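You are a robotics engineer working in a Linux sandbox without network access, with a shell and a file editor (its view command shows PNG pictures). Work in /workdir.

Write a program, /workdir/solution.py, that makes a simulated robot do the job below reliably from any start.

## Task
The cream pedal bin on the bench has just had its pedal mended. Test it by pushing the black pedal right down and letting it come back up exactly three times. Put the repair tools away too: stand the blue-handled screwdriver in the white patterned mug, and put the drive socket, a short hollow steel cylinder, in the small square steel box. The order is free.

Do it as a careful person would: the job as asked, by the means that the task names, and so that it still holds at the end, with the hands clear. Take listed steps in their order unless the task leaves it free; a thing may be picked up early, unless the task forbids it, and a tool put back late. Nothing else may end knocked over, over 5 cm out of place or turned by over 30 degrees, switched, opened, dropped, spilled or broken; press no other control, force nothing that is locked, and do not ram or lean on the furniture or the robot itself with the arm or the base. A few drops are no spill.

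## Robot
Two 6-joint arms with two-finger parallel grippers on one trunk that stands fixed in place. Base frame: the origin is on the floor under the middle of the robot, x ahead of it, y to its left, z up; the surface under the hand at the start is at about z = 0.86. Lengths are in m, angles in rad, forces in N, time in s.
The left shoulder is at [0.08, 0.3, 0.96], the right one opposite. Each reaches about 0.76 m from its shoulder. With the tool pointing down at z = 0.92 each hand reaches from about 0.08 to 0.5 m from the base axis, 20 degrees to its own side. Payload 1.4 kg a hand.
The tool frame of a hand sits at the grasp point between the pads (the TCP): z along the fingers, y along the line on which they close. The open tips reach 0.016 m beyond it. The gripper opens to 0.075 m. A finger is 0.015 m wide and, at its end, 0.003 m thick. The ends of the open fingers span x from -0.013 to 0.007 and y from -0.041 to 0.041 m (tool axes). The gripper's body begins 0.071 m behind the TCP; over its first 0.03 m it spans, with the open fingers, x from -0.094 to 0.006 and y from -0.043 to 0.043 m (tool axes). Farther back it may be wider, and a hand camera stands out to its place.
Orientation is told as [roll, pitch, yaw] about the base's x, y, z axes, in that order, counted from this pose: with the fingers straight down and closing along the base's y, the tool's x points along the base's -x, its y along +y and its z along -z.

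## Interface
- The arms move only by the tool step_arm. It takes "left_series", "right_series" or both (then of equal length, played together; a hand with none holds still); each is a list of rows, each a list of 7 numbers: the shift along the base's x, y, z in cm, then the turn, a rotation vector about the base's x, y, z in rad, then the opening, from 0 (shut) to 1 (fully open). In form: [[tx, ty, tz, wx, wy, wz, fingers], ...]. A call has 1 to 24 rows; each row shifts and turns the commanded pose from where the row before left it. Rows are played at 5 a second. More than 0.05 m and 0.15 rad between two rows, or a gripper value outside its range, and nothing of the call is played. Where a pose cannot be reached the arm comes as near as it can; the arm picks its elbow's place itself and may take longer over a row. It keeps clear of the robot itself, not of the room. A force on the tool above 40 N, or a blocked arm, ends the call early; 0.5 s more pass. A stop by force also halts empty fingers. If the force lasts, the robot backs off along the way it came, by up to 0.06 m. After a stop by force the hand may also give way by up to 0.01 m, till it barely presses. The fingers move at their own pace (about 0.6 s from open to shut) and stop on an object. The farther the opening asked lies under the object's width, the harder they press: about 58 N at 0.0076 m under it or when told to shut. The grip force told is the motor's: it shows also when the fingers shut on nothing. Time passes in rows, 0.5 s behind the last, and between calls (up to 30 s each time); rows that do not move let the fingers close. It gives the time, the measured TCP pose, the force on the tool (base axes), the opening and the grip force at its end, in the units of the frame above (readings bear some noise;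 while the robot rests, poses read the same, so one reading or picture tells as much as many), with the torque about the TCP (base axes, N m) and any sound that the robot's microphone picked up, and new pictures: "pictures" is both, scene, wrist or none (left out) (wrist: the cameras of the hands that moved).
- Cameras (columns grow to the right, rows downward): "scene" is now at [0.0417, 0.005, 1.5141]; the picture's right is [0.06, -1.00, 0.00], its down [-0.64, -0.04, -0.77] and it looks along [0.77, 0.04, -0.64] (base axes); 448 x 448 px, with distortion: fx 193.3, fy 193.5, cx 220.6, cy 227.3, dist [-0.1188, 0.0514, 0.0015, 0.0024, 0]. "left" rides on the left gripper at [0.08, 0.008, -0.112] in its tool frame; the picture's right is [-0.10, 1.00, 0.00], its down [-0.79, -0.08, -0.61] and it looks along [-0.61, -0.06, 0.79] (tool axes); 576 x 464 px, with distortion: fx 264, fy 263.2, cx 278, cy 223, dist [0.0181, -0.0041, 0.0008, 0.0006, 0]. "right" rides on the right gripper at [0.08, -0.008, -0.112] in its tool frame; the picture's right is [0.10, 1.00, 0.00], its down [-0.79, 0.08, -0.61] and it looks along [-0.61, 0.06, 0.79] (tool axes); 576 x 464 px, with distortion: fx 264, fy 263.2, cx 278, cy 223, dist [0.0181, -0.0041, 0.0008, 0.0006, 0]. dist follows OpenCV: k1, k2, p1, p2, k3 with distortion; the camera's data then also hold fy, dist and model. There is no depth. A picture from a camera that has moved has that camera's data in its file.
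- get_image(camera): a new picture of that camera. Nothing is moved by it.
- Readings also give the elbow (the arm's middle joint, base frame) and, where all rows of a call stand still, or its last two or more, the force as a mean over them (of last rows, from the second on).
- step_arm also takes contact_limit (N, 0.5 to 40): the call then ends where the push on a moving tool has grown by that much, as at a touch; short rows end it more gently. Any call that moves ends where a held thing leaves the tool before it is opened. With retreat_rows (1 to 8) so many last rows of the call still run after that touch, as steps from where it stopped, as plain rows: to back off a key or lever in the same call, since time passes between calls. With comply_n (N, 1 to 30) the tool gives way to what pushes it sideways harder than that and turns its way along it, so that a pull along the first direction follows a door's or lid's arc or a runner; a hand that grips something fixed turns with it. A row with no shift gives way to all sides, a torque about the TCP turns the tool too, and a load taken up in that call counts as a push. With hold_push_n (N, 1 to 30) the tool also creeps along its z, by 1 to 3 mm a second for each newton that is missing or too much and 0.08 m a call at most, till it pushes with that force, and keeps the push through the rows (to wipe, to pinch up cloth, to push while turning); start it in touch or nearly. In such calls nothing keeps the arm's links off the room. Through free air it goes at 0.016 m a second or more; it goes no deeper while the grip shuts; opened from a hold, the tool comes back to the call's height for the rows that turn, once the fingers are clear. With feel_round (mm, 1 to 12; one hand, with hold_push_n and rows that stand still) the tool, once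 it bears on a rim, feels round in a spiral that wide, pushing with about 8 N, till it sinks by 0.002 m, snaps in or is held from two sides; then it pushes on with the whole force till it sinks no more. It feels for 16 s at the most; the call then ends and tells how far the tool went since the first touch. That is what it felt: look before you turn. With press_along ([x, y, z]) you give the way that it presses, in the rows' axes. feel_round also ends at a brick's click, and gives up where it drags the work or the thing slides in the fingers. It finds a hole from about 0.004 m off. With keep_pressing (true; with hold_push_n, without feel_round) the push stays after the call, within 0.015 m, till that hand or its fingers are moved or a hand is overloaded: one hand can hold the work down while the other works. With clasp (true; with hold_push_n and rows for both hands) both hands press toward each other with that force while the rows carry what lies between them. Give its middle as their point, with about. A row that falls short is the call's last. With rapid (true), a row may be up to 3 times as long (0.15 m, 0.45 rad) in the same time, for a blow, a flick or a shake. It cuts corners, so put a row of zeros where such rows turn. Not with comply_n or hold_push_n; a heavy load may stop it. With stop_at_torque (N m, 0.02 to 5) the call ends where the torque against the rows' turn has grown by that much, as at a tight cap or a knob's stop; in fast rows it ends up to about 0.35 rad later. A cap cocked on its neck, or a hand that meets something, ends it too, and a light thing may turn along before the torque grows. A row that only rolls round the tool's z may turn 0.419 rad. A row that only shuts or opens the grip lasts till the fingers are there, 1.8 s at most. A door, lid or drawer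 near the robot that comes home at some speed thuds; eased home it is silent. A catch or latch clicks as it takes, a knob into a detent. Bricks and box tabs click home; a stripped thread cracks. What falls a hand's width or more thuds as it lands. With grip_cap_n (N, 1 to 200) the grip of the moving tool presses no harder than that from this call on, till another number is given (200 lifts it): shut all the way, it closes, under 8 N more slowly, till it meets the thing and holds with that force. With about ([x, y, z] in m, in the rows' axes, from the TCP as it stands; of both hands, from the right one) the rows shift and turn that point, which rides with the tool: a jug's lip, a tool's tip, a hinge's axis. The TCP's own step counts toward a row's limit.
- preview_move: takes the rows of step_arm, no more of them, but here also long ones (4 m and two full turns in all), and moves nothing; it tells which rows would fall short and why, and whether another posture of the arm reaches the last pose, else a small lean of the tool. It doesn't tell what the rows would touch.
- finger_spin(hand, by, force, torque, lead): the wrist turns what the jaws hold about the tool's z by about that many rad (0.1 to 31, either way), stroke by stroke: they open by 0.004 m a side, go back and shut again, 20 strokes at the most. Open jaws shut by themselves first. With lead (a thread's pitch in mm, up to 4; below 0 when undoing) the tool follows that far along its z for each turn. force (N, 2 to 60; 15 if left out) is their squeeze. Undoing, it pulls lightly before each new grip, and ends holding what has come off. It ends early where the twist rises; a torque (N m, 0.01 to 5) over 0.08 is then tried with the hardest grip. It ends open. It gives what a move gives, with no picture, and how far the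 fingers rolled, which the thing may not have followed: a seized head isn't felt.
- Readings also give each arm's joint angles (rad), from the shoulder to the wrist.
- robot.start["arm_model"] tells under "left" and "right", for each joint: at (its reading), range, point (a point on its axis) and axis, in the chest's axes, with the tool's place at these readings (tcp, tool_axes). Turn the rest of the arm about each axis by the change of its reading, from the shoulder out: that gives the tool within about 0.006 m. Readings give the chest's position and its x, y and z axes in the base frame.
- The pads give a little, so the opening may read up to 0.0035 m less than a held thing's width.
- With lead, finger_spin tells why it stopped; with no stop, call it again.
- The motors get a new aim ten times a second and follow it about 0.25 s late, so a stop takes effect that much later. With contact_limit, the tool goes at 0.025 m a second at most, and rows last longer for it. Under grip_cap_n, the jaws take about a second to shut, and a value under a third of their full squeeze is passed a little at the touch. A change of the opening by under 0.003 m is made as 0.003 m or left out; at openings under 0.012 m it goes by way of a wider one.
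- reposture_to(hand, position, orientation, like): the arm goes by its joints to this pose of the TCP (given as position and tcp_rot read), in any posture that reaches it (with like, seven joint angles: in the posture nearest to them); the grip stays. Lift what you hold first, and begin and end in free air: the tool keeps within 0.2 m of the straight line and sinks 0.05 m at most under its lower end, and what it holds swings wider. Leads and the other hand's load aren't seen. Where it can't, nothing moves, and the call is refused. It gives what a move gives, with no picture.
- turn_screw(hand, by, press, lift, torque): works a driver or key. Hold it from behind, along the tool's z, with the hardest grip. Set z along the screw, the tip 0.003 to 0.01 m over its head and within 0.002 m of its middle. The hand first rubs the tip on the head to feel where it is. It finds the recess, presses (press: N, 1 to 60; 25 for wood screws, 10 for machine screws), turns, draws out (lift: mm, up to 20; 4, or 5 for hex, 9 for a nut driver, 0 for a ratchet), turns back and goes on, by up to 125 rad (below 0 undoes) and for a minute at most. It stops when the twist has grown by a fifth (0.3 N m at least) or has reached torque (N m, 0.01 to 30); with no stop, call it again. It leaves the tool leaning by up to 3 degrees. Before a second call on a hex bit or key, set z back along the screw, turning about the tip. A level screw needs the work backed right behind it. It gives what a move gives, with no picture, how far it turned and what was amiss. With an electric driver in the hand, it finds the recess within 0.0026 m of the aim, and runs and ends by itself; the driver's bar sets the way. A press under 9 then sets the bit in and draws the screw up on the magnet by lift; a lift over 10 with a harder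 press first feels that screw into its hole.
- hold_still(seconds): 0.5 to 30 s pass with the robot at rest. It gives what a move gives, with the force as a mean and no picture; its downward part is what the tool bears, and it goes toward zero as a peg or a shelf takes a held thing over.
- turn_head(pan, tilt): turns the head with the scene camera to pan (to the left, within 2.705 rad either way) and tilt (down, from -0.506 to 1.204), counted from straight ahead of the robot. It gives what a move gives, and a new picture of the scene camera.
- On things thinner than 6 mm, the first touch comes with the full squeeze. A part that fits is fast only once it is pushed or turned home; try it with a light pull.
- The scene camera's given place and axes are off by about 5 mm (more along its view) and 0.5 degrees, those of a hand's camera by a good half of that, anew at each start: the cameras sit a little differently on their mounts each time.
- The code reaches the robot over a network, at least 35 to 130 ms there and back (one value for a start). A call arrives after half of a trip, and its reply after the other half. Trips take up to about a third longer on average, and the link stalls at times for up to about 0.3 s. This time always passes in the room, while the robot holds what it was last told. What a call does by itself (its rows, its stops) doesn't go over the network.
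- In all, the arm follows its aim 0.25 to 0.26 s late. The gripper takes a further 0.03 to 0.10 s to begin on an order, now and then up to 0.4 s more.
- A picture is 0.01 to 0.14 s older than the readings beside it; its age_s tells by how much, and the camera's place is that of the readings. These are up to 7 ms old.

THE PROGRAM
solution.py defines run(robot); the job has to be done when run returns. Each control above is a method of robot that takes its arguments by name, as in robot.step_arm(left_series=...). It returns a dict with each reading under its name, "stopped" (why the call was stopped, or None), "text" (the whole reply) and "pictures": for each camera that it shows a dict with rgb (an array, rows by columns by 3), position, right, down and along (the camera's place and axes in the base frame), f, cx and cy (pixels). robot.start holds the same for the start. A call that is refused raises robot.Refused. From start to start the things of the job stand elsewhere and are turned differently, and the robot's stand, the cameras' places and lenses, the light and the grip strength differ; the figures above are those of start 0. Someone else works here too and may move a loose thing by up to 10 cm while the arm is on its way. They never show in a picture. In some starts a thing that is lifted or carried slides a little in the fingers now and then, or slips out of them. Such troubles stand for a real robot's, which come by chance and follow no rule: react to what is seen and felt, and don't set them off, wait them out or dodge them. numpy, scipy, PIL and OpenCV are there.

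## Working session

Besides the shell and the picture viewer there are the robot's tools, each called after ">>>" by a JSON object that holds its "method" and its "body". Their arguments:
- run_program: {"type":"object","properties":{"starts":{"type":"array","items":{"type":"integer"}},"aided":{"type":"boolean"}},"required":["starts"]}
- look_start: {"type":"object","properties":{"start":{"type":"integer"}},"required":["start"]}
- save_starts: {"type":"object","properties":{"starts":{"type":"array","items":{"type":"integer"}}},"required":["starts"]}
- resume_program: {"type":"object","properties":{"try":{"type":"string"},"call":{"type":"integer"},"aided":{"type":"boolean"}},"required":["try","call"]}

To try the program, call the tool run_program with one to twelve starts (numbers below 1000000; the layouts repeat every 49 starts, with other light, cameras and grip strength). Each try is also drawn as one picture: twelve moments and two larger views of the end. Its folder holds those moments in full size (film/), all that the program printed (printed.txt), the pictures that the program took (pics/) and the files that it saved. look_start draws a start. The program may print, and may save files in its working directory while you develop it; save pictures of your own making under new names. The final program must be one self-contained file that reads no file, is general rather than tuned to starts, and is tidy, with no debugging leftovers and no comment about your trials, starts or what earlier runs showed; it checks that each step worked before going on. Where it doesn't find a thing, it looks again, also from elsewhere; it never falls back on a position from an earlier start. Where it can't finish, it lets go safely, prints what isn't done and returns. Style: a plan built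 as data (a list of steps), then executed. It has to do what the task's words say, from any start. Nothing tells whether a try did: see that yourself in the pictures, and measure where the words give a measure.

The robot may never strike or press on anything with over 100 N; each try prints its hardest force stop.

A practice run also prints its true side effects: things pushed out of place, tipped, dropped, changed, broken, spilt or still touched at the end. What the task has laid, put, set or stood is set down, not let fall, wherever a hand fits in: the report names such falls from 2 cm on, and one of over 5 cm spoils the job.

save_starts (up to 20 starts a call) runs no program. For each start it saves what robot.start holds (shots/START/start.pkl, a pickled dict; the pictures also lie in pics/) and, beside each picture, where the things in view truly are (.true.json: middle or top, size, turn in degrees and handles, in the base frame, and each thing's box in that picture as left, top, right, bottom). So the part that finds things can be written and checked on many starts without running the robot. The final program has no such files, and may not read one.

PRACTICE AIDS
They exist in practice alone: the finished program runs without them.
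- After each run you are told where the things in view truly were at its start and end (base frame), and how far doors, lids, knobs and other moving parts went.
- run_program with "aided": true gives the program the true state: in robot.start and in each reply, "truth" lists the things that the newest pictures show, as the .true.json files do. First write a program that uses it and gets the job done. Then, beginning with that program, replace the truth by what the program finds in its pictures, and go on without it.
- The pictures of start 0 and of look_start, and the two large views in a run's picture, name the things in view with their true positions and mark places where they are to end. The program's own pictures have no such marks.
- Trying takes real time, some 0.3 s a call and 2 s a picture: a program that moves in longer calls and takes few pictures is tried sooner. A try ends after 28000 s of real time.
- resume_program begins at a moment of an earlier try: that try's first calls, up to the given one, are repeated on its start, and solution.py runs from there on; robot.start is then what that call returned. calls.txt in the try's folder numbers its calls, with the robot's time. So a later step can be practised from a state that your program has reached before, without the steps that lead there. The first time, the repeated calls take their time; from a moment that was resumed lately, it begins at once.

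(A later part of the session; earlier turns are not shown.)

```bash
cd /workdir; cat src/core.py
```

```text
"""Put the socket and the screwdriver away, then test the bin's pedal three times.

The head camera finds the things roughly. The hand's camera then places each one
relative to the fingers, by fitting its known outline. Heights are found by touch.
PLAN, at the end of the file, lists the steps.
"""
from collections import namedtuple
from itertools import product

import cv2
import numpy as np
from scipy.spatial.transform import Rotation

NOTES = []  # dev
def note(*a): NOTES.append((len(REC.LOG), a))  # dev
# ---------------------------------------------------------------- geometry

TABLE = 0.86
X, Y, Z = np.eye(3)
FINGERS_DOWN = np.diag([-1.0, 1.0, -1.0])

# An obstacle, as an upright cylinder. Where something may stick out of it, only the
# share `trust` of a sideways gap counts.
Post = namedtuple("Post", "x y radius top trust", defaults=[1.0])


class Trouble(Exception):
    """A step did not come out as expected."""


def norm(v):
    return np.linalg.norm(v, axis=-1)


def unit(v):
    return v / (norm(v)[..., None] + 1e-12)


def level(angle):
    """Horizontal unit vectors with these headings."""
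    angle = np.asarray(angle, float)
    return np.stack([np.cos(angle), np.sin(angle), 0 * angle], -1)


def heading(v):
    return np.arctan2(v[..., 1], v[..., 0])


def turn(axis, angle=1.0):
    """Rotation matrices for the rotation vectors axis * angle."""
    vectors = np.asarray(axis, float) * np.asarray(angle, float)[..., None]
    return Rotation.from_rotvec(vectors.reshape(-1, 3)).as_matrix().reshape(vectors.shape + (3,))


def turn_between(first, second):
    """The rotation vector that takes one orientation to the other."""
    return Rotation.from_matrix(second @ first.T).as_rotvec()


def leaning(azimuth, tilt, roll=0.0):
    """Tool orientation with the fingers tilted from straight down toward an azimuth."""
    return turn(Z, azimuth) @ turn(-Y, tilt) @ FINGERS_DOWN @ turn(Z, roll)


def grid(*ranges):
    """All combinations of the given values, one array for each range."""
    return [a.ravel() for a in np.meshgrid(*ranges, indexing="ij")]


def gap_to(posts, centres, radii):
    """Least distance from spheres to the posts."""
    gap = np.full(centres.shape[:-2], 1.0)
    for post in posts:
        side = (np.hypot(centres[..., 0] - post.x, centres[..., 1] - post.y) - post.radius - radii) * post.trust
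        gap = np.minimum(gap, np.maximum(side, centres[..., 2] - post.top - radii).min(-1))
    return gap


# ---------------------------------------------------------------- the arms

SHOULDER_PLACE = np.array([0.06, 0.3, 0.96])
SHOULDER, UPPER_ARM, WRIST, HAND, HAND_OFFSET = 0.02, 0.264, 0.074, 0.1663, 0.044
FOREARM, FOREARM_BEND = np.hypot(0.245, 0.06), np.arctan2(0.06, 0.245)
JOINT_LOW = np.array([-2.583, -1.536, 0.035, -1.536, 0.035, -2.06])
JOINT_HIGH = np.array([3.019, 2.06, 3.054, 1.536, 3.107, 2.06])
LEAST_BEND = 0.3  # with a straighter elbow the arm no longer follows its command
STIFFNESS = np.array([80.0, 80.0, 80.0, 10.0, 10.0, 10.0])  # N m / rad
ARM_LAG, WRIST_LAG = 0.165, 0.075  # rad; a joint that lags by 0.2 counts as blocked
PUSH = 18.5  # N
FULL_OPENING, EMPTY = 0.075, 0.012
FINGERTIP = np.array([0.0, 0.0, 0.015])
HAND_CAMERA = np.array([0.08, 0.0, -0.112])

# Spheres (x, y, z, radius) in the tool frame; a finger's y counts from its pad.
FINGER_SPHERES = np.array([[-0.002, 0.0, 0.009, 0.007], [-0.005, 0.002, -0.018, 0.009],
                           [-0.006, 0.008, -0.04, 0.012], [-0.03, 0.008, -0.045, 0.012],
                           [-0.005, 0.02, -0.06, 0.013], [-0.045, 0.02, -0.06, 0.013]])
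BODY_SPHERES = np.array([[x, y, -0.09, 0.025] for x, y in product((-0.016, -0.044, -0.072), (-0.022, 0.022))]
                        + [[-0.044, 0, -0.125, 0.036], [-0.044, 0, -0.166, 0.04],
                           [0.035, 0, -0.12, 0.016], [*HAND_CAMERA, 0.02]])
NO_LOAD = np.zeros((0, 4))


class Arm:
    """Kinematics of one arm, and its moves. `aim` mirrors the commanded pose."""

    def __init__(self, body, name):
        self.body, self.name = body, name
        self.side = 1.0 if name == "left" else -1.0
        self.base = SHOULDER_PLACE * [1, self.side, 1]
        self.aim = self.pose
        self.grip = min(self.opening / FULL_OPENING, 1.0)
        self.load = NO_LOAD
        self.in_step = True

    @property
    def pose(self):
        state = self.body.state
        turned = Rotation.from_euler("xyz", state[self.name + "_tcp_rot"]).as_matrix()
        return np.array(state[self.name + "_position"]), turned @ FINGERS_DOWN

    @property
    def opening(self):
        return self.body.state[self.name + "_opening"]

    @property
    def lowest_tip(self):
        position, orientation = self.pose
        return position[2] + min(orientation[2] @ corner for corner in product(
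            (-0.008, 0.006), (-self.opening / 2, self.opening / 2), (0.016,)))

    def azimuth(self, point):
        return heading(point - self.base)

    def forward(self, q):
        """Tool position and orientation, and the places of elbow and wrist."""
        q = np.asarray(q, float)
        out = level(-self.side * q[..., 0])
        across = np.cross(Z, out)

        def along(angle):
            return np.sin(angle)[..., None] * out + np.cos(angle)[..., None] * Z

        pitch = q[..., 1] + q[..., 2] + q[..., 3]
        elbow = self.base + SHOULDER * out + UPPER_ARM * along(q[..., 1])
        wrist = elbow + FOREARM * along(q[..., 1] + q[..., 2] - FOREARM_BEND)
        yaw, roll = self.side * (q[..., 4:5] - np.pi / 2), -self.side * q[..., 5:6]
        z = np.cos(yaw) * along(pitch) + np.sin(yaw) * across
        y = np.cos(yaw) * across - np.sin(yaw) * along(pitch)
        x = along(pitch + np.pi / 2)
        x, y = np.cos(roll) * x + np.sin(roll) * y, np.cos(roll) * y - np.sin(roll) * x
        position = wrist + WRIST * along(pitch) + HAND * z + HAND_OFFSET * x
        return position, np.stack([x, y, z], -1), elbow, wrist

    def inverse(self, position, orientation):
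        """Joint angles, and how far they stay from their limits (below 0: out of reach)."""
        x, z = orientation[..., 0], orientation[..., 2]
        centre = position - HAND * z - HAND_OFFSET * x - self.base
        out = level(heading(centre))
        across = np.cross(Z, out)
        yaw = np.arcsin(np.clip((z * across).sum(-1), -1, 1))
        pitch = (np.arctan2((z * out).sum(-1), z[..., 2]) + np.pi / 2) % (2 * np.pi) - np.pi / 2
        sin, cos = np.sin(pitch), np.cos(pitch)
        far, high = (centre * out).sum(-1) - SHOULDER - WRIST * sin, centre[..., 2] - WRIST * cos
        fold = (far ** 2 + high ** 2 - UPPER_ARM ** 2 - FOREARM ** 2) / (2 * UPPER_ARM * FOREARM)
        spare = np.where(fold < 1, np.arccos(np.clip(fold, -1, 1)), 1 - fold) - LEAST_BEND
        bend = LEAST_BEND + np.maximum(spare, 0)
        lift = np.arctan2(far, high) - np.arctan2(FOREARM * np.sin(bend), UPPER_ARM + FOREARM * np.cos(bend))
        ahead = sin[..., None] * out + cos[..., None] * Z
        x0 = cos[..., None] * out - sin[..., None] * Z
        y0 = np.cos(yaw)[..., None] * across - np.sin(yaw)[..., None] * ahead
        roll = np.arctan2((x * y0).sum(-1), (x * x0).sum(-1))
        q = np.stack([-self.side * heading(centre), lift, bend + FOREARM_BEND, pitch - lift - bend - FOREARM_BEND,
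                      np.pi / 2 + self.side * yaw, -self.side * roll], -1)
        return q, np.minimum(spare, np.minimum(q - JOINT_LOW, JOINT_HIGH - q).min(-1))

    def torques(self, q, force):
        """Joint torques that make the fingertips push with this force."""
        nudged = np.asarray(q)[..., None, :] + 1e-4 * np.vstack([np.zeros(6), np.eye(6)])
        position, orientation, _, _ = self.forward(nudged)
        tips = position + orientation @ FINGERTIP
        return ((tips[..., 1:, :] - tips[..., :1, :]) @ force) / 1e-4

    def clearance(self, q, posts, opening=None, load=None, at_work=False):
        """Least gap to the bench and the posts. At work, fingers and load may touch the bench."""
        position, orientation, elbow, wrist = self.forward(q)
        finger = FINGER_SPHERES + [0, (self.grip * FULL_OPENING if opening is None else opening) / 2, 0, 0]
        spheres = np.vstack([BODY_SPHERES, finger, finger * [1, -1, 1, 1], self.load if load is None else load])
        hand = position[..., None, :] + spheres[:, :3] @ np.swapaxes(orientation, -1, -2)
        centres = np.concatenate([np.stack([elbow, (elbow + wrist) / 2, wrist], -2), hand], -2)
        radii = np.r_[0.05, 0.04, 0.04, spheres[:, 3]]
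        height = (centres[..., 2] - TABLE - radii)[..., :3 + len(BODY_SPHERES) if at_work else None]
        return np.minimum(gap_to(posts, centres, radii), height.min(-1))

    def rows(self, poses):
        """step_arm rows that lead from the commanded pose through the given ones."""
        poses = [self.aim] + list(poses)
        return [[*map(float, (b[0] - a[0]) * 100), *map(float, turn_between(a[1], b[1])), float(self.grip)]
                for a, b in zip(poses, poses[1:])]

    def play(self, poses):
        self.body.play({self: poses})

    def straight(self, position, orientation=None, step=0.03):
        """Poses along a straight line from the commanded pose, drawn in where the line is out of reach."""
        start, turned = self.aim
        swing = np.zeros(3) if orientation is None else turn_between(turned, orientation)
        count = int(max(norm(position - start) / step, norm(swing) / 0.12)) + 1
        shares = np.arange(1, count + 1) / count
        q = self.inverse(start + np.outer(shares, position - start), turn(swing, shares) @ turned)[0]
        return list(zip(*self.forward(q.clip(JOINT_LOW, JOINT_HIGH))[:2]))

    def swing(self, corners, step=0.045):
        """Poses along straight joint moves from the commanded pose through the corners."""
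        corners = [self.inverse(*self.aim)[0], *corners]
        fine = np.vstack([np.linspace(a, b, 80) for a, b in zip(corners, corners[1:])])
        position, orientation, _, _ = self.forward(fine)
        turned = Rotation.from_matrix(orientation[1:] @ np.swapaxes(orientation[:-1], 1, 2)).magnitude()
        effort = np.r_[0, np.cumsum(np.maximum(norm(np.diff(position, axis=0)) / step, turned / (3 * step)))]
        marks = np.linspace(0, effort[-1], int(effort[-1]) + 2)[1:]
        q = np.stack([np.interp(marks, effort, angles) for angles in fine.T], -1)
        return list(zip(*self.forward(q)[:2]))

    def route(self, goal, posts):
        """Corners of a short joint path that keeps clear, and low while something is held."""
        start = self.inverse(*self.aim)[0]
        random = np.random.default_rng(0)
        spread = random.random((400, 1, 1)) * [0.3, 0.6, 0.6, 0.6, 0.2, 0.3]
        vias = start + (goal - start) * np.array([[0.2], [0.8]]) + spread * random.normal(size=(400, 2, 6))
        corners = np.concatenate([np.tile(start, (400, 1, 1)), vias.clip(JOINT_LOW + 0.05, JOINT_HIGH - 0.05),
                                  np.tile(goal, (400, 1, 1))], 1)
        corners[0, 1:3] = start + (goal - start) * np.array([[0.2], [0.8]])
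        paths = np.concatenate([np.linspace(corners[:, k], corners[:, k + 1], n, axis=1)
                                for k, n in enumerate((6, 14, 6))], 1)
        gaps = self.clearance(paths, posts)
        position, orientation, _, _ = self.forward(paths)
        travelled = norm(np.diff(position, axis=1)).cumsum(1)
        ends = np.minimum(gaps[:, :1] + 0.3 * travelled, gaps[:, -1:] + 0.3 * (travelled[:, -1:] - travelled))
        squeeze = np.maximum(np.minimum(ends, 0.04) - gaps[:, 1:], 0).max(1)
        astray = (norm(self.inverse(position, orientation)[0] - paths) > 0.01).any(1) | (position[..., 0] < 0).any(1)
        cost = norm(np.diff(paths, axis=1)).sum(1) + 2 * travelled[:, -1] + 150 * squeeze + 100 * astray
        cost += 10 * position[..., 2].mean(1) * bool(len(self.load))
        best = cost.argmin()
        if gaps[best].min() < min(gaps[0, 0], gaps[0, -1], 0.015) - 0.008:
            raise Trouble(f"the {self.name} arm finds no clear way")
        return corners[best, 1:]

    def travel(self, position, orientation, posts):
        """Go through free air to a pose, and come to rest there."""
        goal, room = self.inverse(position, orientation)
        if room < 0:
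            raise Trouble(f"the {self.name} arm cannot reach there")
        self.get_in_step()
        poses = self.swing(self.route(goal, posts), 0.035 if len(self.load) else 0.045)
        self.play(poses + poses[-1:])

    def move(self, position, orientation=None, step=0.03):
        self.play(self.straight(position, orientation, step))

    def glide(self, position, orientation, step=0.02):
        """Go straight to a pose nearby. The joints are soft, so the command keeps its lead over the reading."""
        poses = self.straight(position + self.aim[0] - self.pose[0], orientation, step)
        self.play(poses + poses[-1:])

    def settle(self, position, across):
        """Shift the command until the reading lies on the line through a position along `across`."""
        for _ in range(2):
            error = np.cross(across, np.cross(position - self.pose[0], across))
            if norm(error) > 0.003:
                self.move(self.aim[0] + error * min(1.0, 0.015 / norm(error)))

    def lower(self, goal, down, early, late):
        """Go down until the tool stops following, and ease off. It may meet something from `early` before
        the goal on, and goes no farther than `late` beyond it. Gives whether it has met something."""
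        lost = 0.0
        while (left := (goal - self.pose[0]) @ down) > -late:
            stride = 0.006 if lost else np.clip(left - 0.6 * early, 0.006, 0.03)
            self.move(self.aim[0] + stride * down, step=max(stride / 3.9, 0.0035))
            missed = stride - left + (goal - self.pose[0]) @ down
            stuck, lost = lost > 0, lost + missed if missed > 0.4 * stride else 0.0
            note("lower", stride, missed, (goal - self.pose[0]) @ down)  # dev
            if stuck and lost > (0.009 if left < early else 0.03):  # stiff joints may take that long to start
                self.move(self.aim[0] - (lost - 0.003) * down)
                if left > early:
                    raise Trouble(f"the {self.name} hand is stopped {left:.3f} m too high")
                return True
        return False

    def bear_down(self, depth, effort):
        """From a touch, push something down by a depth and keep it there, in one call. The command leads the joints
        by what they give. The push leans outward to spare the wrist, which may lag far only while the call lasts."""
        position, orientation = self.pose
        rows = np.arange(1, 25)
        depths = depth * np.interp(rows, [0, 5, 10, 16], [0, 0.1, 0.4, 1])
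        way = self.inverse(position - depths[:, None] * Z, orientation)[0]
        gives = self.torques(way, 0.27 * level(-self.side * way[0, 0]) - Z) / STIFFNESS  # rad for each newton
        force = effort * min(PUSH, ARM_LAG / np.abs(gives[-1, :3]).max())
        held = min(0.4 * force, WRIST_LAG / np.abs(gives[-1, 3:]).max())
        forces = np.interp(rows, [0, 5, 16, 19, 24], [0, 0.65 * force, force, force, held])
        note("stroke", force, held, way[0], force * gives[-1])  # dev
        self.play(list(zip(*self.forward(way + forces[:, None] * gives)[:2])))

        self.grip = opening / FULL_OPENING
        self.play([self.aim] * 2)

    def get_in_step(self):
        """After a stop the commanded pose is known only roughly; in free air, set it anew."""
        if not self.in_step:
            position, orientation = self.pose
            angles = Rotation.from_matrix(orientation @ FINGERS_DOWN).as_euler("xyz")
            self.body.call("reposture_to", hand=self.name, position=position.tolist(), orientation=angles.tolist())
            self.aim, self.in_step = (position, orientation), True


class Body:
    """The link to the robot, with its latest readings."""

    def __init__(self, robot):
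        self.robot, self.state, self.sounds = robot, dict(robot.start), ""
        self.arms = [Arm(self, "left"), Arm(self, "right")]

    def call(self, control, **arguments):
        try:
            reply = getattr(self.robot, control)(**arguments)
        except self.robot.Refused as refusal:
            raise Trouble(f"{control} was refused: {refusal}") from None
        self.state.update(reply)
        self.sounds += str(reply.get("heard") or "")
        return reply

    def play(self, moves):
        """Lead each of the given arms through its list of poses, all at once."""
        for first in range(0, max(map(len, moves.values())), 24):
            count = min(24, max(map(len, moves.values())) - first)
            parts = {arm: (poses + poses[-1:] * (first + count))[first:first + count] for arm, poses in moves.items()}
            reply = self.call("step_arm", **{arm.name + "_series": arm.rows(poses) for arm, poses in parts.items()})
            for arm, poses in parts.items():
                arm.aim = arm.pose if reply["stopped"] else poses[-1]
                arm.in_step &= not reply["stopped"]
            if reply["stopped"]:
                raise Trouble(reply["stopped"])
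            if any(len(arm.load) and arm.opening < EMPTY for arm in self.arms):
                raise Trouble("the tool has slipped out of the fingers")
```

```bash
cd /workdir; cat src/plan.py; cat build.py; cat extra_slip.py; cat extra_topple.py; cat /tmp/b4.py
```

```text
from core import *  # dev

# ---------------------------------------------------------------- choosing poses

# position: the socket's middle, the screwdriver's grip point, the middle of the pedal's top, the foot
# of mug and box. axis: the socket's own, toward the screwdriver's tip, from the bin to its pedal.
Thing = namedtuple("Thing", "position axis")
Choice = namedtuple("Choice", "cost arm position orientation")

HOME_OF = {"socket": "box", "screwdriver": "mug"}
TIP_REACH = 0.133  # from the screwdriver's grip point
GRIP_PLACES = {"socket": [0.0], "screwdriver": [-0.015, -0.003, 0.009, 0.043]}
MUG_HEIGHT, MUG_FLOOR, BOX_FLOOR = 0.105, 0.006, 0.003
BIN_SETBACK, PEDAL_TRAVEL = 0.15, 0.026
HOVER, WORK_OPENING = 0.09, 0.05


def standing(thing):
    return abs(thing.axis[2]) > 0.7


def spheres_of(name, thing):
    """Spheres that cover a tool."""
    stations = {"socket": [(0, 0.018)],
                "screwdriver": [(-0.025, 0.015), (0, 0.015), (0.03, 0.014), (0.06, 0.01), (0.095, 0.005),
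                                (TIP_REACH - 0.004, 0.004)]}[name]
    return np.array([[*(thing.position + along * thing.axis), radius] for along, radius in stations])


def posts_of(things, without=()):
    """The things on the bench as obstacles. The mug's handle may point any way."""
    posts = []
    for name, thing in things.items():
        x, y, z = thing.position
        if name == "pedal":
            posts.append(Post(*(thing.position - BIN_SETBACK * thing.axis)[:2], 0.125, TABLE + 0.39))
        if name in without:
            continue
        if name == "pedal":
            posts += [Post(*(thing.position + k * np.cross(Z, thing.axis))[:2], 0.026, z) for k in (-0.023, 0, 0.023)]
        elif name == "mug":
            posts.append(Post(x, y, 0.043, TABLE + MUG_HEIGHT, 0.5))
        elif name == "box":
            posts.append(Post(x, y, 0.04, TABLE + 0.025, 0.8))
        else:
            posts += [Post(x, y, radius, z + radius) for x, y, z, radius in spheres_of(name, thing)]
    return posts


def in_hand(thing, position, orientation):
    """A thing as seen from a tool pose."""
    return Thing((thing.position - position) @ orientation, thing.axis @ orientation)


def way_out(orientation):
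    """The direction in which a hand backs away from the bench: up and along its fingers."""
    return unit(Z - orientation[..., 2])


def reach_cost(arm, waypoints, orientations, posts, opening=WORK_OPENING, load=NO_LOAD):
    """How cramped the arm is at the worst waypoint, for each orientation; inf where it will not do."""
    q, room = arm.inverse(np.stack(np.broadcast_arrays(*waypoints)), orientations)
    room, gap = room.min(0), np.full(len(orientations), -1.0)
    reached = room > 0.03
    gap[reached] = arm.clearance(q[:, reached], posts, opening, load, at_work=True).min(0)
    twist = 0.5 * np.abs(q[0, :, 4] - np.pi / 2) + 0.1 * np.abs(q[0, :, 5])
    return np.where(gap > 0, 8 * np.maximum(0.22 - room, 0) + np.interp(gap, [0, 0.012, 0.03], [5, 1.4, 0]) + twist, np.inf)


def cheapest(arm, costs, positions, orientations):
    best = np.argmin(costs)
    return Choice(costs[best], arm, np.broadcast_to(positions, (len(costs), 3))[best], orientations[best])


def best_of(choices):
    return min(choices, key=lambda choice: choice.cost)


def grasp_orientations(headings, pitches, banks):
    """Tool x toward the heading, banked about that line, pitched about the closing line."""
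    return turn(Z, headings + np.pi) @ turn(X, banks) @ turn(-Y, pitches) @ FINGERS_DOWN


def grasp_points(positions, orientations):
    """Where the TCP goes: it lies a little off the middle of the pads. A leaning hand takes hold nearer its
    tips, which keeps its camera off the bench."""
    return positions + (0.0055 + 0.014 * (1 + orientations[..., 2:, 2])) * Z + orientations[..., 0] * [0.005, 0.005, 0]


def grasp_cost(arm, positions, orientations, posts):
    points = grasp_points(positions, orientations)
    waypoints = [points, points + HOVER * way_out(orientations), points + 0.05 * Z]
    bank, tilt = orientations[:, 2, 1], 1 + orientations[:, 2, 2]
    return reach_cost(arm, waypoints, orientations, posts) + 15 * bank ** 2 + 2 * tilt


def into_box(arm, hold, orientation, things):
    """The tool pose that sets the socket, held at this orientation, on the floor of the box."""
    box = things["box"]
    spins, tilts = grid(np.arange(0, 2 * np.pi, 0.15), [0, -0.15, 0.15, -0.3, 0.3])
    orientations = turn(Z, spins) @ orientation @ turn(Y, tilts)
    positions = box.position + (BOX_FLOOR + 0.015) * Z - orientations @ hold.position
    costs = reach_cost(arm, [positions, positions + HOVER * way_out(orientations), positions + 0.05 * Z],
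                       orientations, posts_of(things, ("socket", "box")), 0.04)
    diagonal = np.cos(4 * (heading(orientations[..., 1]) - heading(box.axis)))
    return cheapest(arm, costs + 6 * np.abs(tilts) + 0.1 * diagonal, positions, orientations)


def into_mug(arm, hold, _, things):
    """The tool pose that stands the screwdriver on its tip in the mug. The tip has to be on the camera's side."""
    if hold.axis[0] < 0:
        return Choice(np.inf, arm, None, None)
    mug = things["mug"]
    out = level(arm.azimuth(mug.position))
    spins, leans, shifts = grid(np.arange(0, 2 * np.pi, 0.1), np.linspace(-0.3, 0.3, 7), [0.004, 0.014])
    upright = Rotation.align_vectors([-Z], [hold.axis])[0].as_matrix()
    orientations = turn(np.cross(Z, out), leans) @ turn(Z, spins) @ upright
    down = orientations @ hold.axis
    tips = mug.position + (MUG_FLOOR + 0.05) * Z - shifts[:, None] * out + 0.05 * down
    positions = tips - orientations @ (hold.position + TIP_REACH * hold.axis)
    waypoints = [positions, positions - 0.06 * down, positions - 0.16 * down, positions - 0.06 * orientations[..., 2]]
    costs = reach_cost(arm, waypoints, orientations, posts_of(things, ("screwdriver",)))
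    return cheapest(arm, costs + 25 * leans ** 2 + 60 * shifts, positions, orientations)


INTO = {"socket": into_box, "screwdriver": into_mug}


def choose_grasp(arms, name, things, detour):
    """The best grasp, and whether the tool can go straight home from it. A grasp that only serves
    to set the tool down elsewhere costs a detour more."""
    thing, posts, choices = things[name], posts_of(things, (name,)), []
    if standing(thing):
        groups = [(np.arange(0, 2 * np.pi, 0.15), pitch, 0.0) for pitch in np.arange(0.0, 1.0, 0.07)]
    else:
        groups = [(heading(thing.axis) + flip, pitch, np.linspace(-0.6, 0.6, 13))
                  for flip, pitch in product((0, np.pi), np.arange(-0.45, 0.95, 0.15))]
    for arm, group, along in product(arms, groups, GRIP_PLACES[name]):
        orientations, centre = grasp_orientations(*grid(*group)), thing.position + along * thing.axis
        grasp = cheapest(arm, grasp_cost(arm, centre, orientations, posts) + 30 * abs(along),
                         grasp_points(centre, orientations), orientations)
        if np.isfinite(grasp.cost):
            home = INTO[name](arm, in_hand(thing, grasp.position, grasp.orientation), grasp.orientation, things)
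            choices += [(grasp._replace(cost=grasp.cost + home.cost + 40 * grasp.orientation[2, 1] ** 2), True),
                        (grasp._replace(cost=grasp.cost + detour), False)]
    if not choices:
        raise Trouble(f"no hand can grasp the {name}")
    return min(choices, key=lambda choice: choice[0].cost)


def choose_relay(arms, arm, name, hold, orientation, things, edge):
    """Where to set a tool down so that it can be taken again and brought home: on the strip between the pedal
    and the edge of the bench, which lies `edge` in front of it, and sideways no farther out than tool and home."""
    thing, home, pedal = things[name], things[HOME_OF[name]], things["pedal"]
    taker, across = min(arms, key=lambda other: norm(home.position - other.base)), np.cross(Z, pedal.axis)
    bounds = (np.array([thing.position, home.position, pedal.position]) - pedal.position) @ across
    sides, forths, spins = grid(np.linspace(bounds.min(), bounds.max(), 9), np.linspace(0.03, edge - 0.065, 6),
                                np.arange(0, 2 * np.pi, 0.2))
    spots = pedal.position + sides[:, None] * across + forths[:, None] * pedal.axis
    spots[:, 2] = thing.position[2]
    orientations = turn(Z, spins) @ orientation
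    positions, posts = spots - orientations @ hold.position, posts_of(things, (name,))
    costs = reach_cost(arm, [positions, positions + HOVER * way_out(orientations), positions + 0.05 * Z],
                       orientations, posts, load=spheres_of(name, hold))
    free, retakes = np.isfinite(costs), []
    if standing(thing):
        headings, options = taker.azimuth(spots[free]) + np.pi, product((0.2, 0.5, 0.8), [0.0])
    else:
        headings = heading(orientations[free] @ hold.axis)
        options = product(np.arange(-0.45, 0.35, 0.15), (0, -0.15, 0.15, -0.3, 0.3))
    for pitch, bank in options:
        model = grasp_orientations(0.0, pitch, 0.0)
        held = in_hand(Thing(0 * X, Z if standing(thing) else X), grasp_points(0 * X, model), model)
        onward = INTO[name](taker, held, model, things).cost
        retakes.append(grasp_cost(taker, spots[free], grasp_orientations(headings, pitch, bank), posts)
                       + 40 * bank ** 2 + min(onward, 10))
    costs[free] += np.minimum(np.min(retakes, 0), 20)
    return cheapest(arm, costs + 3 * norm(spots - thing.position), positions, orientations)


def choose_press(arms, things):
    """The tool pose on the pedal that lets a soft arm push hardest while keeping clear of the bin."""
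    pedal, choices = things["pedal"], []
    for arm in arms:
        azimuth = arm.azimuth(pedal.position)
        swerves, tilts, rolls = grid(np.linspace(-0.4, 0.4, 5), np.arange(0.3, 1.3, 0.04), [-1.6, -1.3, 1.3, 1.6])
        orientations = leaning(azimuth + swerves, tilts, rolls)
        positions = pedal.position + 0.005 * pedal.axis + 0.004 * Z - orientations @ FINGERTIP
        waypoints = [positions, positions + HOVER * way_out(orientations), positions - (PEDAL_TRAVEL + 0.005) * Z]
        costs = reach_cost(arm, waypoints, orientations, posts_of(things, ("pedal",)), 0.0)
        lags = np.abs(arm.torques(arm.inverse(positions, orientations)[0], -Z) / STIFFNESS)
        costs += 400 * lags[:, :3].max(1) + 100 * lags[:, 3:].max(1)
        choices.append(cheapest(arm, costs, positions, orientations))
    return best_of(choices)


def choose_view(arm, point, posts, distance, steepness, near=None):
    """A pose from which the hand's camera has a clear sight of a point, looking down at about that slope."""
    swerves, tilts, rolls, sides, farther = grid(np.linspace(-0.9, 0.9, 7), np.arange(0.1, 1.3, 0.15),
                                                 np.linspace(-1.2, 1.2, 5), [-0.6, 0, 0.6], [1.0, 1.3, 1.7])
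    orientations = leaning(arm.azimuth(point) + swerves, tilts, rolls)
    sights = (orientations @ unit(np.stack([0 * sides - 0.38, sides, 0 * sides + 1], -1))[..., None])[..., 0]
    positions = point - (distance * farther)[:, None] * sights - orientations @ HAND_CAMERA
    q, room = arm.inverse(positions, orientations)
    gap = arm.clearance(q, posts)
    costs = 4 * np.abs(np.arcsin(-sights[:, 2]) - steepness) + 2 * farther + 0.3 * np.abs(q[:, 5])
    costs += 0.5 * np.abs(q[:, 4] - np.pi / 2) + 60 * np.maximum(0.05 - gap, 0) + (9 if len(arm.load) else -1) * (sides == 0)
    if near is not None:
        costs += 8 * norm(positions - near.position) + norm(q - arm.inverse(near.position, near.orientation)[0])
    return cheapest(arm, np.where((room > 0.1) & (gap > 0.025), costs, np.inf), positions, orientations)
"""python build.py [dev]: join src/ into solution.py"""
import sys,re
dev='dev' in sys.argv
out=''
for n in ['core','plan','vision','job']:
    s=open(f'/workdir/src/{n}.py').read()
    s=re.sub(r'^from \w+ import \*  # dev\n','',s)
    out+=s+'\n'
if not dev: out=''.join(l for l in out.splitlines(True) if not l.rstrip().endswith('# dev'))
out=out.rstrip()+'\n'
if dev:
    out+='''

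import pickle
class Rec:
    def __init__(s,robot):
        s._r=robot;s.start=robot.start;s.Refused=robot.Refused;s.LOG=[]
    def __getattr__(s,n):
        f=getattr(s._r,n)
        def g(**k):
            r=f(**k);s.LOG.append(dict(control=n,args=k,reply=r,tag=None));return r
        return g
def plain(x):
    if isinstance(x,Arm): return x.name
    if isinstance(x,Shape): return next((k for v in [*SHAPES.values(),BOXED_SOCKET] for k,y in enumerate(v) if y is x),0)
    if isinstance(x,(tuple,list)): return [plain(v) for v in x]
    return x
real_run=run
def run(robot):
    global REC
    REC=Rec(robot)
    try: real_run(REC)
    finally:
        pickle.dump((REC.start,REC.LOG),open('log.pkl','wb'));pickle.dump(plain(NOTES),open('notes.pkl','wb'))
'''
    import os
    if os.path.exists('/workdir/src/extra.py'): out+=open('/workdir/src/extra.py').read()
open('/workdir/solution.py','w').write(out)
compile(out,'solution.py','exec');print(len(out.splitlines()),'lines')

SLIPS={}
real_play=Body.play
def play(self,moves):
    for arm,poses in moves.items():
        if len(arm.load) and arm.grip==0:
            key=len(arm.load)
            if key not in SLIPS:
                rng=np.random.default_rng(int(abs(arm.aim[0][0])*1e7))
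                SLIPS[key]=[int(rng.integers(0,3)),rng.random()]
            SLIPS[key][0]-=1
            if SLIPS[key][0]==-1:
                part=poses[:1+int(SLIPS[key][1]*len(poses))]
                real_play(self,{arm:part})
                print("MIMIC slip",len(REC.LOG),arm.pose[0])
                self.call("step_arm",**{arm.name+"_series":[[0,0,0,0,0,0,0.5]]})
                self.call("step_arm",**{arm.name+"_series":[[0,0,0,0,0,0,0.0]]*2})
                arm.aim,arm.in_step=arm.pose,False
                raise Trouble("stopped: the held thing has left the tool")
    real_play(self,moves)
Body.play=play

def box_looks(self):
    for d,st in ((0.17,1.25),(0.2,1.0)):
        v=best_of(choose_view(arm,self.things["box"].position,self.posts(),d,st) for arm in self.arms)
        v.arm.travel(v.position,v.orientation,self.posts())
        try: self.spot(self.hand_view(v.arm,self.things["box"].position),"box")
        except Trouble: pass
    self.park()
def topple(self):
    box_looks(self)
    note("topple")
    arm,_=self.pick_up("socket",4)
    rng=np.random.default_rng(int(self.things["socket"].position[0]*1e6))
    p=self.things["box"].position;out=level(arm.azimuth(p))
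    for tilt in (1.3,1.2,1.1,1.0):
        R=leaning(arm.azimuth(p)+rng.uniform(-0.5,0.5),0.3,rng.choice([-1,1])*1.57)
        R=turn(np.cross(out,Z),tilt-0.3)@R
        if arm.inverse(p+0.065*Z,R)[1]>0.05: break
    arm.travel(p+0.065*Z-0.008*out,R,self.posts())
    self.let_go(arm,0.05)
    self.body.call("hold_still",seconds=2)
    arm.move(arm.aim[0]+0.05*Z);self.stowed.add("socket")
    box_looks(self)
PLAN=PLAN[:2]+[Step("topple",topple,(),1)]
import sys;sys.path.insert(0,'/workdir')
from tl import *
from vision import *
np.set_printoptions(precision=2,suppress=True,linewidth=220)
D=pickle.load(open('/tmp/boxes.pkl','rb'))[int(sys.argv[1])::2]
coarse=[solid(ROUND,SOCKET_PROFILE,0.0025),marking(circle(0.0132,28,-0.0075),ROUND)]
L0=BOXED_SOCKET[2]._replace(good=0.0)
L1=Shape(*joined(*coarse,orientation=LYING),L0.cues,*L0[3:])
fine=[solid(circle(1.0,14),SOCKET_PROFILE,0.002)]
out=[]
for tag,p,hid,f,kind in D:
    v=View(p,f[1],0.1,hid);mid=f[1]+0.018*Z
    def best(S):
        r=v.fits(S,FOLLOWING,mid,0.028);return r[0].score if r else 0
    st=best([s._replace(good=0) for s in BOXED_SOCKET[:2]])
    # floor in sight
    g=block(np.linspace(-0.029,0.029,30),np.linspace(-0.029,0.029,30),0.003);o=(v.origin-f[1])@f[2]
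    top=g+(o-g)*(0.022/(o[2]-0.003));g=g[np.abs(top[:,:2]).max(1)<0.031];P=(f[1]+g@f[2].T)
    P=P[v.sample(v.seen,P)[0]>0.9]
    k=2*int(p['f']*0.0025/norm(o))+3
    light=cv2.medianBlur(np.clip(v.tones[...,0]*50+170,0,255).astype(np.uint8),k).astype(np.float32)/50
    l=v.sample(light,P)[0];c=v.sample(v.tones,P)[0][:,1]
    out.append((tag,kind,st,best([L0]),best([L1]),np.ptp(np.percentile(l,[5,95])),np.ptp(np.percentile(c,[5,90])),len(P)))
pickle.dump(out,open(f'/tmp/b4_{sys.argv[1]}.pkl','wb'))
```

```bash
cd /workdir; python build.py; ls /tmp/*.py /tmp/*.pkl 2>/dev/null | tr '\n' ' '; cat tl.py | head -60; cat /tmp/b1.py
```

```text
1281 lines
/tmp/b1.py /tmp/b2.py /tmp/b3.py /tmp/b4.py /tmp/b4_0.pkl /tmp/b4_1.pkl /tmp/bias.py /tmp/bl.py /tmp/boxes.pkl /tmp/bx.py /tmp/bx2.py /tmp/c.py /tmp/dist.py /tmp/dist2.py /tmp/dist3.py /tmp/ed.py /tmp/ed2.py /tmp/ed3.py /tmp/ed4.py /tmp/es.py /tmp/ew.py /tmp/extra_spill.py /tmp/feas.py /tmp/feas2.py /tmp/g.py /tmp/i.py /tmp/ih.py /tmp/ih2.py /tmp/ih3.py /tmp/j.py /tmp/lag.pkl /tmp/lag.py /tmp/ly.py /tmp/m1.py /tmp/m2.py /tmp/m3.py /tmp/m3_030_start1006.pkl /tmp/m3_030_start1007.pkl /tmp/m3_030_start1012.pkl /tmp/m3_030_start1021.pkl /tmp/m3_030_start1023.pkl /tmp/m3_030_start980.pkl /tmp/m3_030_start986.pkl /tmp/m3_030_start987.pkl /tmp/m3_030_start988.pkl /tmp/m3_030_start992.pkl /tmp/m3_030_start993.pkl /tmp/m3_030_start996.pkl /tmp/m3_031_start1000.pkl /tmp/m3_031_start1001.pkl /tmp/m3_031_start981.pkl /tmp/m3_031_start983.pkl /tmp/m3_031_start984.pkl /tmp/m3_031_start989.pkl /tmp/m3_031_start990.pkl /tmp/m3_031_start991.pkl /tmp/m3_031_start994.pkl /tmp/m3_031_start998.pkl /tmp/m3_032_start1002.pkl /tmp/m3_032_start1003.pkl /tmp/m3_032_start1004.pkl /tmp/m3_032_start1005.pkl /tmp/m3_032_start1009.pkl /tmp/m3_032_start1010.pkl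 /tmp/m3_032_start1011.pkl /tmp/m3_032_start1014.pkl /tmp/m3_032_start1015.pkl /tmp/m3_032_start995.pkl /tmp/m3_032_start997.pkl /tmp/m3_032_start998.pkl /tmp/m3_033_start1016.pkl /tmp/m3_033_start1017.pkl /tmp/m3_033_start1018.pkl /tmp/m3_033_start1019.pkl /tmp/m3_033_start1020.pkl /tmp/m3_033_start1022.pkl /tmp/m3_033_start1025.pkl /tmp/m3_033_start1027.pkl /tmp/m3_033_start1028.pkl /tmp/m3_3_start288461.pkl /tmp/m3_3_start500123.pkl /tmp/m3_3_start731907.pkl /tmp/m4.py /tmp/mount.pkl /tmp/mount.py /tmp/mt.py /tmp/mv.py /tmp/mw.py /tmp/osc.py /tmp/osc2.py /tmp/osc3.py /tmp/p.py /tmp/prof.pkl /tmp/pv.py /tmp/q1.py /tmp/q2.py /tmp/q3.py /tmp/q4.py /tmp/rt.py /tmp/t.py /tmp/t36.py /tmp/t37.py /tmp/v.py /tmp/z.py /tmp/z2.py """true layouts as Things"""
import sys;sys.path[:0]=['/workdir','/workdir/src']
from plan import *
import json,pickle,glob,os
def from_truth(L):
    T={}
    for t in L:
        n=t['name']
        if 'top' in t and 'goal' not in n:
            if 'mug' in n: T['mug']=Thing(np.r_[t['top'][:2],TABLE],Z)
            if 'back box' in n: T['box']=Thing(np.r_[t['top'][:2],TABLE],level(np.radians(t['yaw'])))
        if 'centre' not in t: continue
        c=np.array(t['centre']);d=level(np.radians(t.get('yaw',0)))
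        if n=='pedal':
            ax=np.array(t['axis']);T['pedal']=Thing(np.r_[c[:2],0.904],unit(np.array([ax[1],-ax[0],0])))
        elif 'screwdriver' in n and 'goal' not in n: T['screwdriver']=Thing(c-d*(TIP_REACH-0.085),d)
        elif 'socket' in n and 'goal' not in n: T['socket']=Thing(c,Z if t['tilt']<30 or t['tilt']>150 else d)
        elif 'back box' in n: T['box']=Thing(np.r_[c[:2],TABLE],d)
        elif 'patterned mug' in n: T['mug']=Thing(np.r_[(c-0.0193*d)[:2],TABLE],Z)
    return T
def layout(s):
    L=[]
    for c in ['scene','left','right']: L+=json.load(open(f'/workdir/shots/{s%49}/pics/000_{c}.true.json'))['things']
    for f in glob.glob(f'/workdir/extra/{s%49}.json'): L+=json.load(open(f))
    return from_truth(L)
def load(run):
    """list of (tag, camera name, picture, merged state) of a run"""
    st,L=pickle.load(open(f'{run}/log.pkl','rb'));state=dict(st);out=[]
    for e in L:
        state={**state,**e['reply']}
        for h,p in (e['reply'].get('pictures') or {}).items(): out.append((e['tag'],h,p,state))
    return out
class FakeRobot:
    def __init__(s,st): s.start=st
def hidden_by_arms(st,origin,pts):
    b=Body(FakeRobot(st));d=unit(np.asarray(pts)-origin)
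    for a in b.arms:
        q=a.inverse(*a.pose)[0];p,R,e,w=a.forward(q)
        C=np.vstack([np.linspace(a.base,e,6),np.linspace(e,w,8),np.linspace(w,p-0.1*R[:,2]-0.04*R[:,0],5),p+FINGER_SPHERES[:,:3]@R.T,p+BODY_SPHERES[:,:3]@R.T])-origin
        if (norm(np.cross(C[:,None],d[None]))<0.052).any(): return True
    return False
def draw(v,name,fit,im,col=(255,0,0),k=1):
    from vision import SHAPES
    E=v.outline(fit.shape if fit.shape is not None and not isinstance(fit.shape,int) else SHAPES[name][fit.shape or 0],fit.position,fit.orientation)
    for a,b in (v.project(fit.position+E@fit.orientation.T)+0.5)*k-0.5: cv2.line(im,tuple((a*16).astype(int).tolist()),tuple((b*16).astype(int).tolist()),col,1,cv2.LINE_AA,4)
def straight(p,k=1):
    h,w=p['rgb'].shape[:2];K=np.array([[p['f'],0,p['cx']],[0,p['fy'],p['cy']],[0,0,1]])
    m=cv2.initUndistortRectifyMap(K,np.array(p['dist'],float),None,K+np.outer([30,30,0],Z),(w+60,h+60),cv2.CV_32FC1)
    return cv2.resize(cv2.remap(p['rgb'],*m,cv2.INTER_LINEAR),None,fx=k,fy=k,interpolation=cv2.INTER_CUBIC)
"""boxed-socket check on empty and full boxes"""
import sys;sys.path.insert(0,'/workdir')
from tl import *
from vision import *
np.set_printoptions(precision=0,suppress=True,linewidth=220)
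runs=sorted(glob.glob('/workdir/runs/03[0-3]*/log.pkl'))[int(sys.argv[1])::2]
B=[s._replace(good=0.05) for s in BOXED_SOCKET]
for run in runs:
    run=run[:-8];N=pickle.load(open(run+'/notes.pkl','rb'));st,L=pickle.load(open(run+'/log.pkl','rb'));state=dict(st)
    c={i:n[2] for i,n in N if n[:2]==['spot','box'] and n[2]};full=[i for i,n in N if n[0]=='boxed'];o=[]
    for i,e in enumerate(L):
        state.update(e['reply'])
        if i+1 in c:
            (h,p),=e['reply']['pictures'].items();arm=[a for a in Body(FakeRobot(state)).arms if a.name==h][0]
            if i+1 not in full: arm.load=np.array([[0,0,0.004,0.018]])
            v=View(p,c[i+1][1],0.1,hand_outline(arm)+load_outline(arm))
            f=v.fits(B,FOLLOWING,c[i+1][1]+0.018*Z,0.028)
            o.append(('FULL' if i+1 in full else 'empty')+(f' {f[0].score:.2f}/{[k for k,s in enumerate(B) if s is f[0].shape][0]}' if f else ' -'))
    print(run[-13:],*o,sep=' | ',flush=True)
```

>>> {"method": "run_program", "body": {"starts": [1016,1019,28]}}

```text
start 1016: the program ran to its end; ended at 179 s after 131 calls; force stops 0; side effects: none; picture: runs/037_start1016/film.png
truly, at the start (base frame, m): pedal middle [0.686, -0.1, 0.899], turned to -0.0 degrees (shut 0.0, open 6.0); 70 mm blue screwdriver middle [0.45, 0.077, 0.873], turned -118.0 degrees; site mug top [0.712, 0.161, 0.866], turned -77.0 degrees; 19 mm drive socket middle [0.573, -0.158, 0.875], turned 83.0 degrees; steel back box top [0.595, -0.345, 0.863], turned 166.0 degrees; steel back box middle [0.595, -0.345, 0.872], turned 166.0 degrees; stud finder middle [0.51, 0.52, 0.874], turned -80.0 degrees; patterned mug middle [0.716, 0.143, 0.913], turned -77.0 degrees; voltage pen middle [0.747, -0.438, 0.87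], turned 85.0 degrees; voltage pen switch middle [0.742, -0.491, 0.884], turned to -0.0 degrees (shut 0.0, open 40.0)
truly, at the end (base frame, m): pedal middle [0.686, -0.1, 0.899], turned to -0.0 degrees (shut 0.0, open 6.0); 70 mm blue screwdriver middle [0.725, 0.157, 0.943], turned -177.0 degrees; site mug top [0.712, 0.161, 0.866], turned -77.0 degrees; 19 mm drive socket middle [0.592, -0.35, 0.879], turned 92.0 degrees; steel back box top [0.595, -0.345, 0.863], turned 166.0 degrees; stud finder middle [0.51, 0.52, 0.874], turned -80.0 degrees; extractor nozzle middle [0.451, 0.827, 0.889], turned 1.0 degrees; laser stand crank middle [0.578, 0.82, 1.023], turned to -0.0 degrees (shut 0.0, open 1080.0)
truly, parts that move: pedal turns from 0 (shut) to 6 (open) degrees: -0 at the start, -0 to 6.5 on the way, -0 at the end; voltage pen switch turns from 0 (shut) to 40 (open) degrees: -0 at the start, -0 to -0 on the way, -0 at the end; laser stand crank turns from 0 (shut) to 1080 (open) degrees: -0 at the start, -0 to -0 on the way, -0 at the end; pedal bin lid turns from 0 (shut) to 94 (open) degrees: -0 at the start, -0 to 37.5 on the way, -0 at the end; wall screw slides from 0 (shut) to 20 (open) mm: 0 at the start, 0 to 0 on the way, 0 at the end
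All done.

start 1019: the program ran to its end; ended at 172 s after 124 calls; force stops 0; side effects: none; picture: runs/037_start1019/film.png
truly, at the start (base frame, m): pedal middle [0.668, 0.05, 0.899], turned to -0.0 degrees (shut 0.0, open 6.0); 70 mm blue screwdriver middle [0.535, 0.207, 0.873], turned 59.0 degrees; 19 mm drive socket middle [0.527, 0.047, 0.875], turned -149.0 degrees; steel back box top [0.521, -0.26, 0.863], turned -87.0 degrees; steel back box middle [0.521, -0.26, 0.872], turned -87.0 degrees; patterned mug middle [0.679, 0.293, 0.913], turned 79.0 degrees; voltage pen middle [0.729, -0.288, 0.87], turned 85.0 degrees
truly, at the end (base frame, m): pedal middle [0.668, 0.05, 0.899], turned to -0.0 degrees (shut 0.0, open 6.0); 70 mm blue screwdriver middle [0.686, 0.267, 0.943], turned 135.0 degrees; 19 mm drive socket middle [0.531, -0.259, 0.879], turned -177.0 degrees; steel back box top [0.521, -0.26, 0.863], turned -86.0 degrees; stud finder middle [0.61, 0.67, 0.874], turned -80.0 degrees
truly, parts that move: pedal turns from 0 (shut) to 6 (open) degrees: -0 at the start, -0 to 6.5 on the way, -0 at the end; pedal bin lid turns from 0 (shut) to 94 (open) degrees: -0 at the start, -0 to 28.9 on the way, -0 at the end; stud finder switch turns from 0 (shut) to 40 (open) degrees: -0 at the start, -0 to -0 on the way, -0 at the end; voltage pen switch turns from 0 (shut) to 40 (open) degrees: -0 at the start, -0 to -0 on the way, -0 at the end; wall screw slides from 0 (shut) to 20 (open) mm: 0 at the start, 0 to 0 on the way, 0 at the end
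All done.

start 28: the program ran to its end; ended at 160 s after 113 calls; force stops 0; side effects: none; picture: runs/037_start28/film.png
truly, at the start (base frame, m): pedal middle [0.635, -0.05, 0.899], turned to -0.0 degrees (shut 0.0, open 6.0); 70 mm blue screwdriver middle [0.469, 0.124, 0.873], turned -178.0 degrees; 19 mm drive socket middle [0.62, -0.149, 0.875], turned -35.0 degrees; steel back box top [0.536, -0.268, 0.863], turned 165.0 degrees; steel back box middle [0.536, -0.268, 0.872], turned 165.0 degrees; patterned mug middle [0.514, 0.262, 0.913], turned 169.0 degrees; stud finder middle [0.46, 0.57, 0.874], turned -80.0 degrees; voltage pen middle [0.696, -0.388, 0.87], turned 85.0 degrees
truly, at the end (base frame, m): pedal middle [0.635, -0.05, 0.899], turned to -0.0 degrees (shut 0.0, open 6.0); 70 mm blue screwdriver middle [0.544, 0.253, 0.943], turned 170.0 degrees; 19 mm drive socket middle [0.543, -0.266, 0.879], turned -43.0 degrees; steel back box top [0.536, -0.268, 0.863], turned 165.0 degrees; stud finder middle [0.46, 0.57, 0.874], turned -80.0 degrees; patterned mug middle [0.514, 0.262, 0.913], turned 169.0 degrees
truly, parts that move: pedal turns from 0 (shut) to 6 (open) degrees: -0 at the start, -0 to 6.5 on the way, -0 at the end; pedal bin lid turns from 0 (shut) to 94 (open) degrees: -0 at the start, -0 to 28.6 on the way, -0 at the end; voltage pen switch turns from 0 (shut) to 40 (open) degrees: -0 at the start, -0 to -0 on the way, -0 at the end; stud finder switch turns from 0 (shut) to 40 (open) degrees: -0 at the start, -0 to -0 on the way, -0 at the end; wall screw slides from 0 (shut) to 20 (open) mm: 0 at the start, 0 to 0 on the way, 0 at the end
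All done.
```

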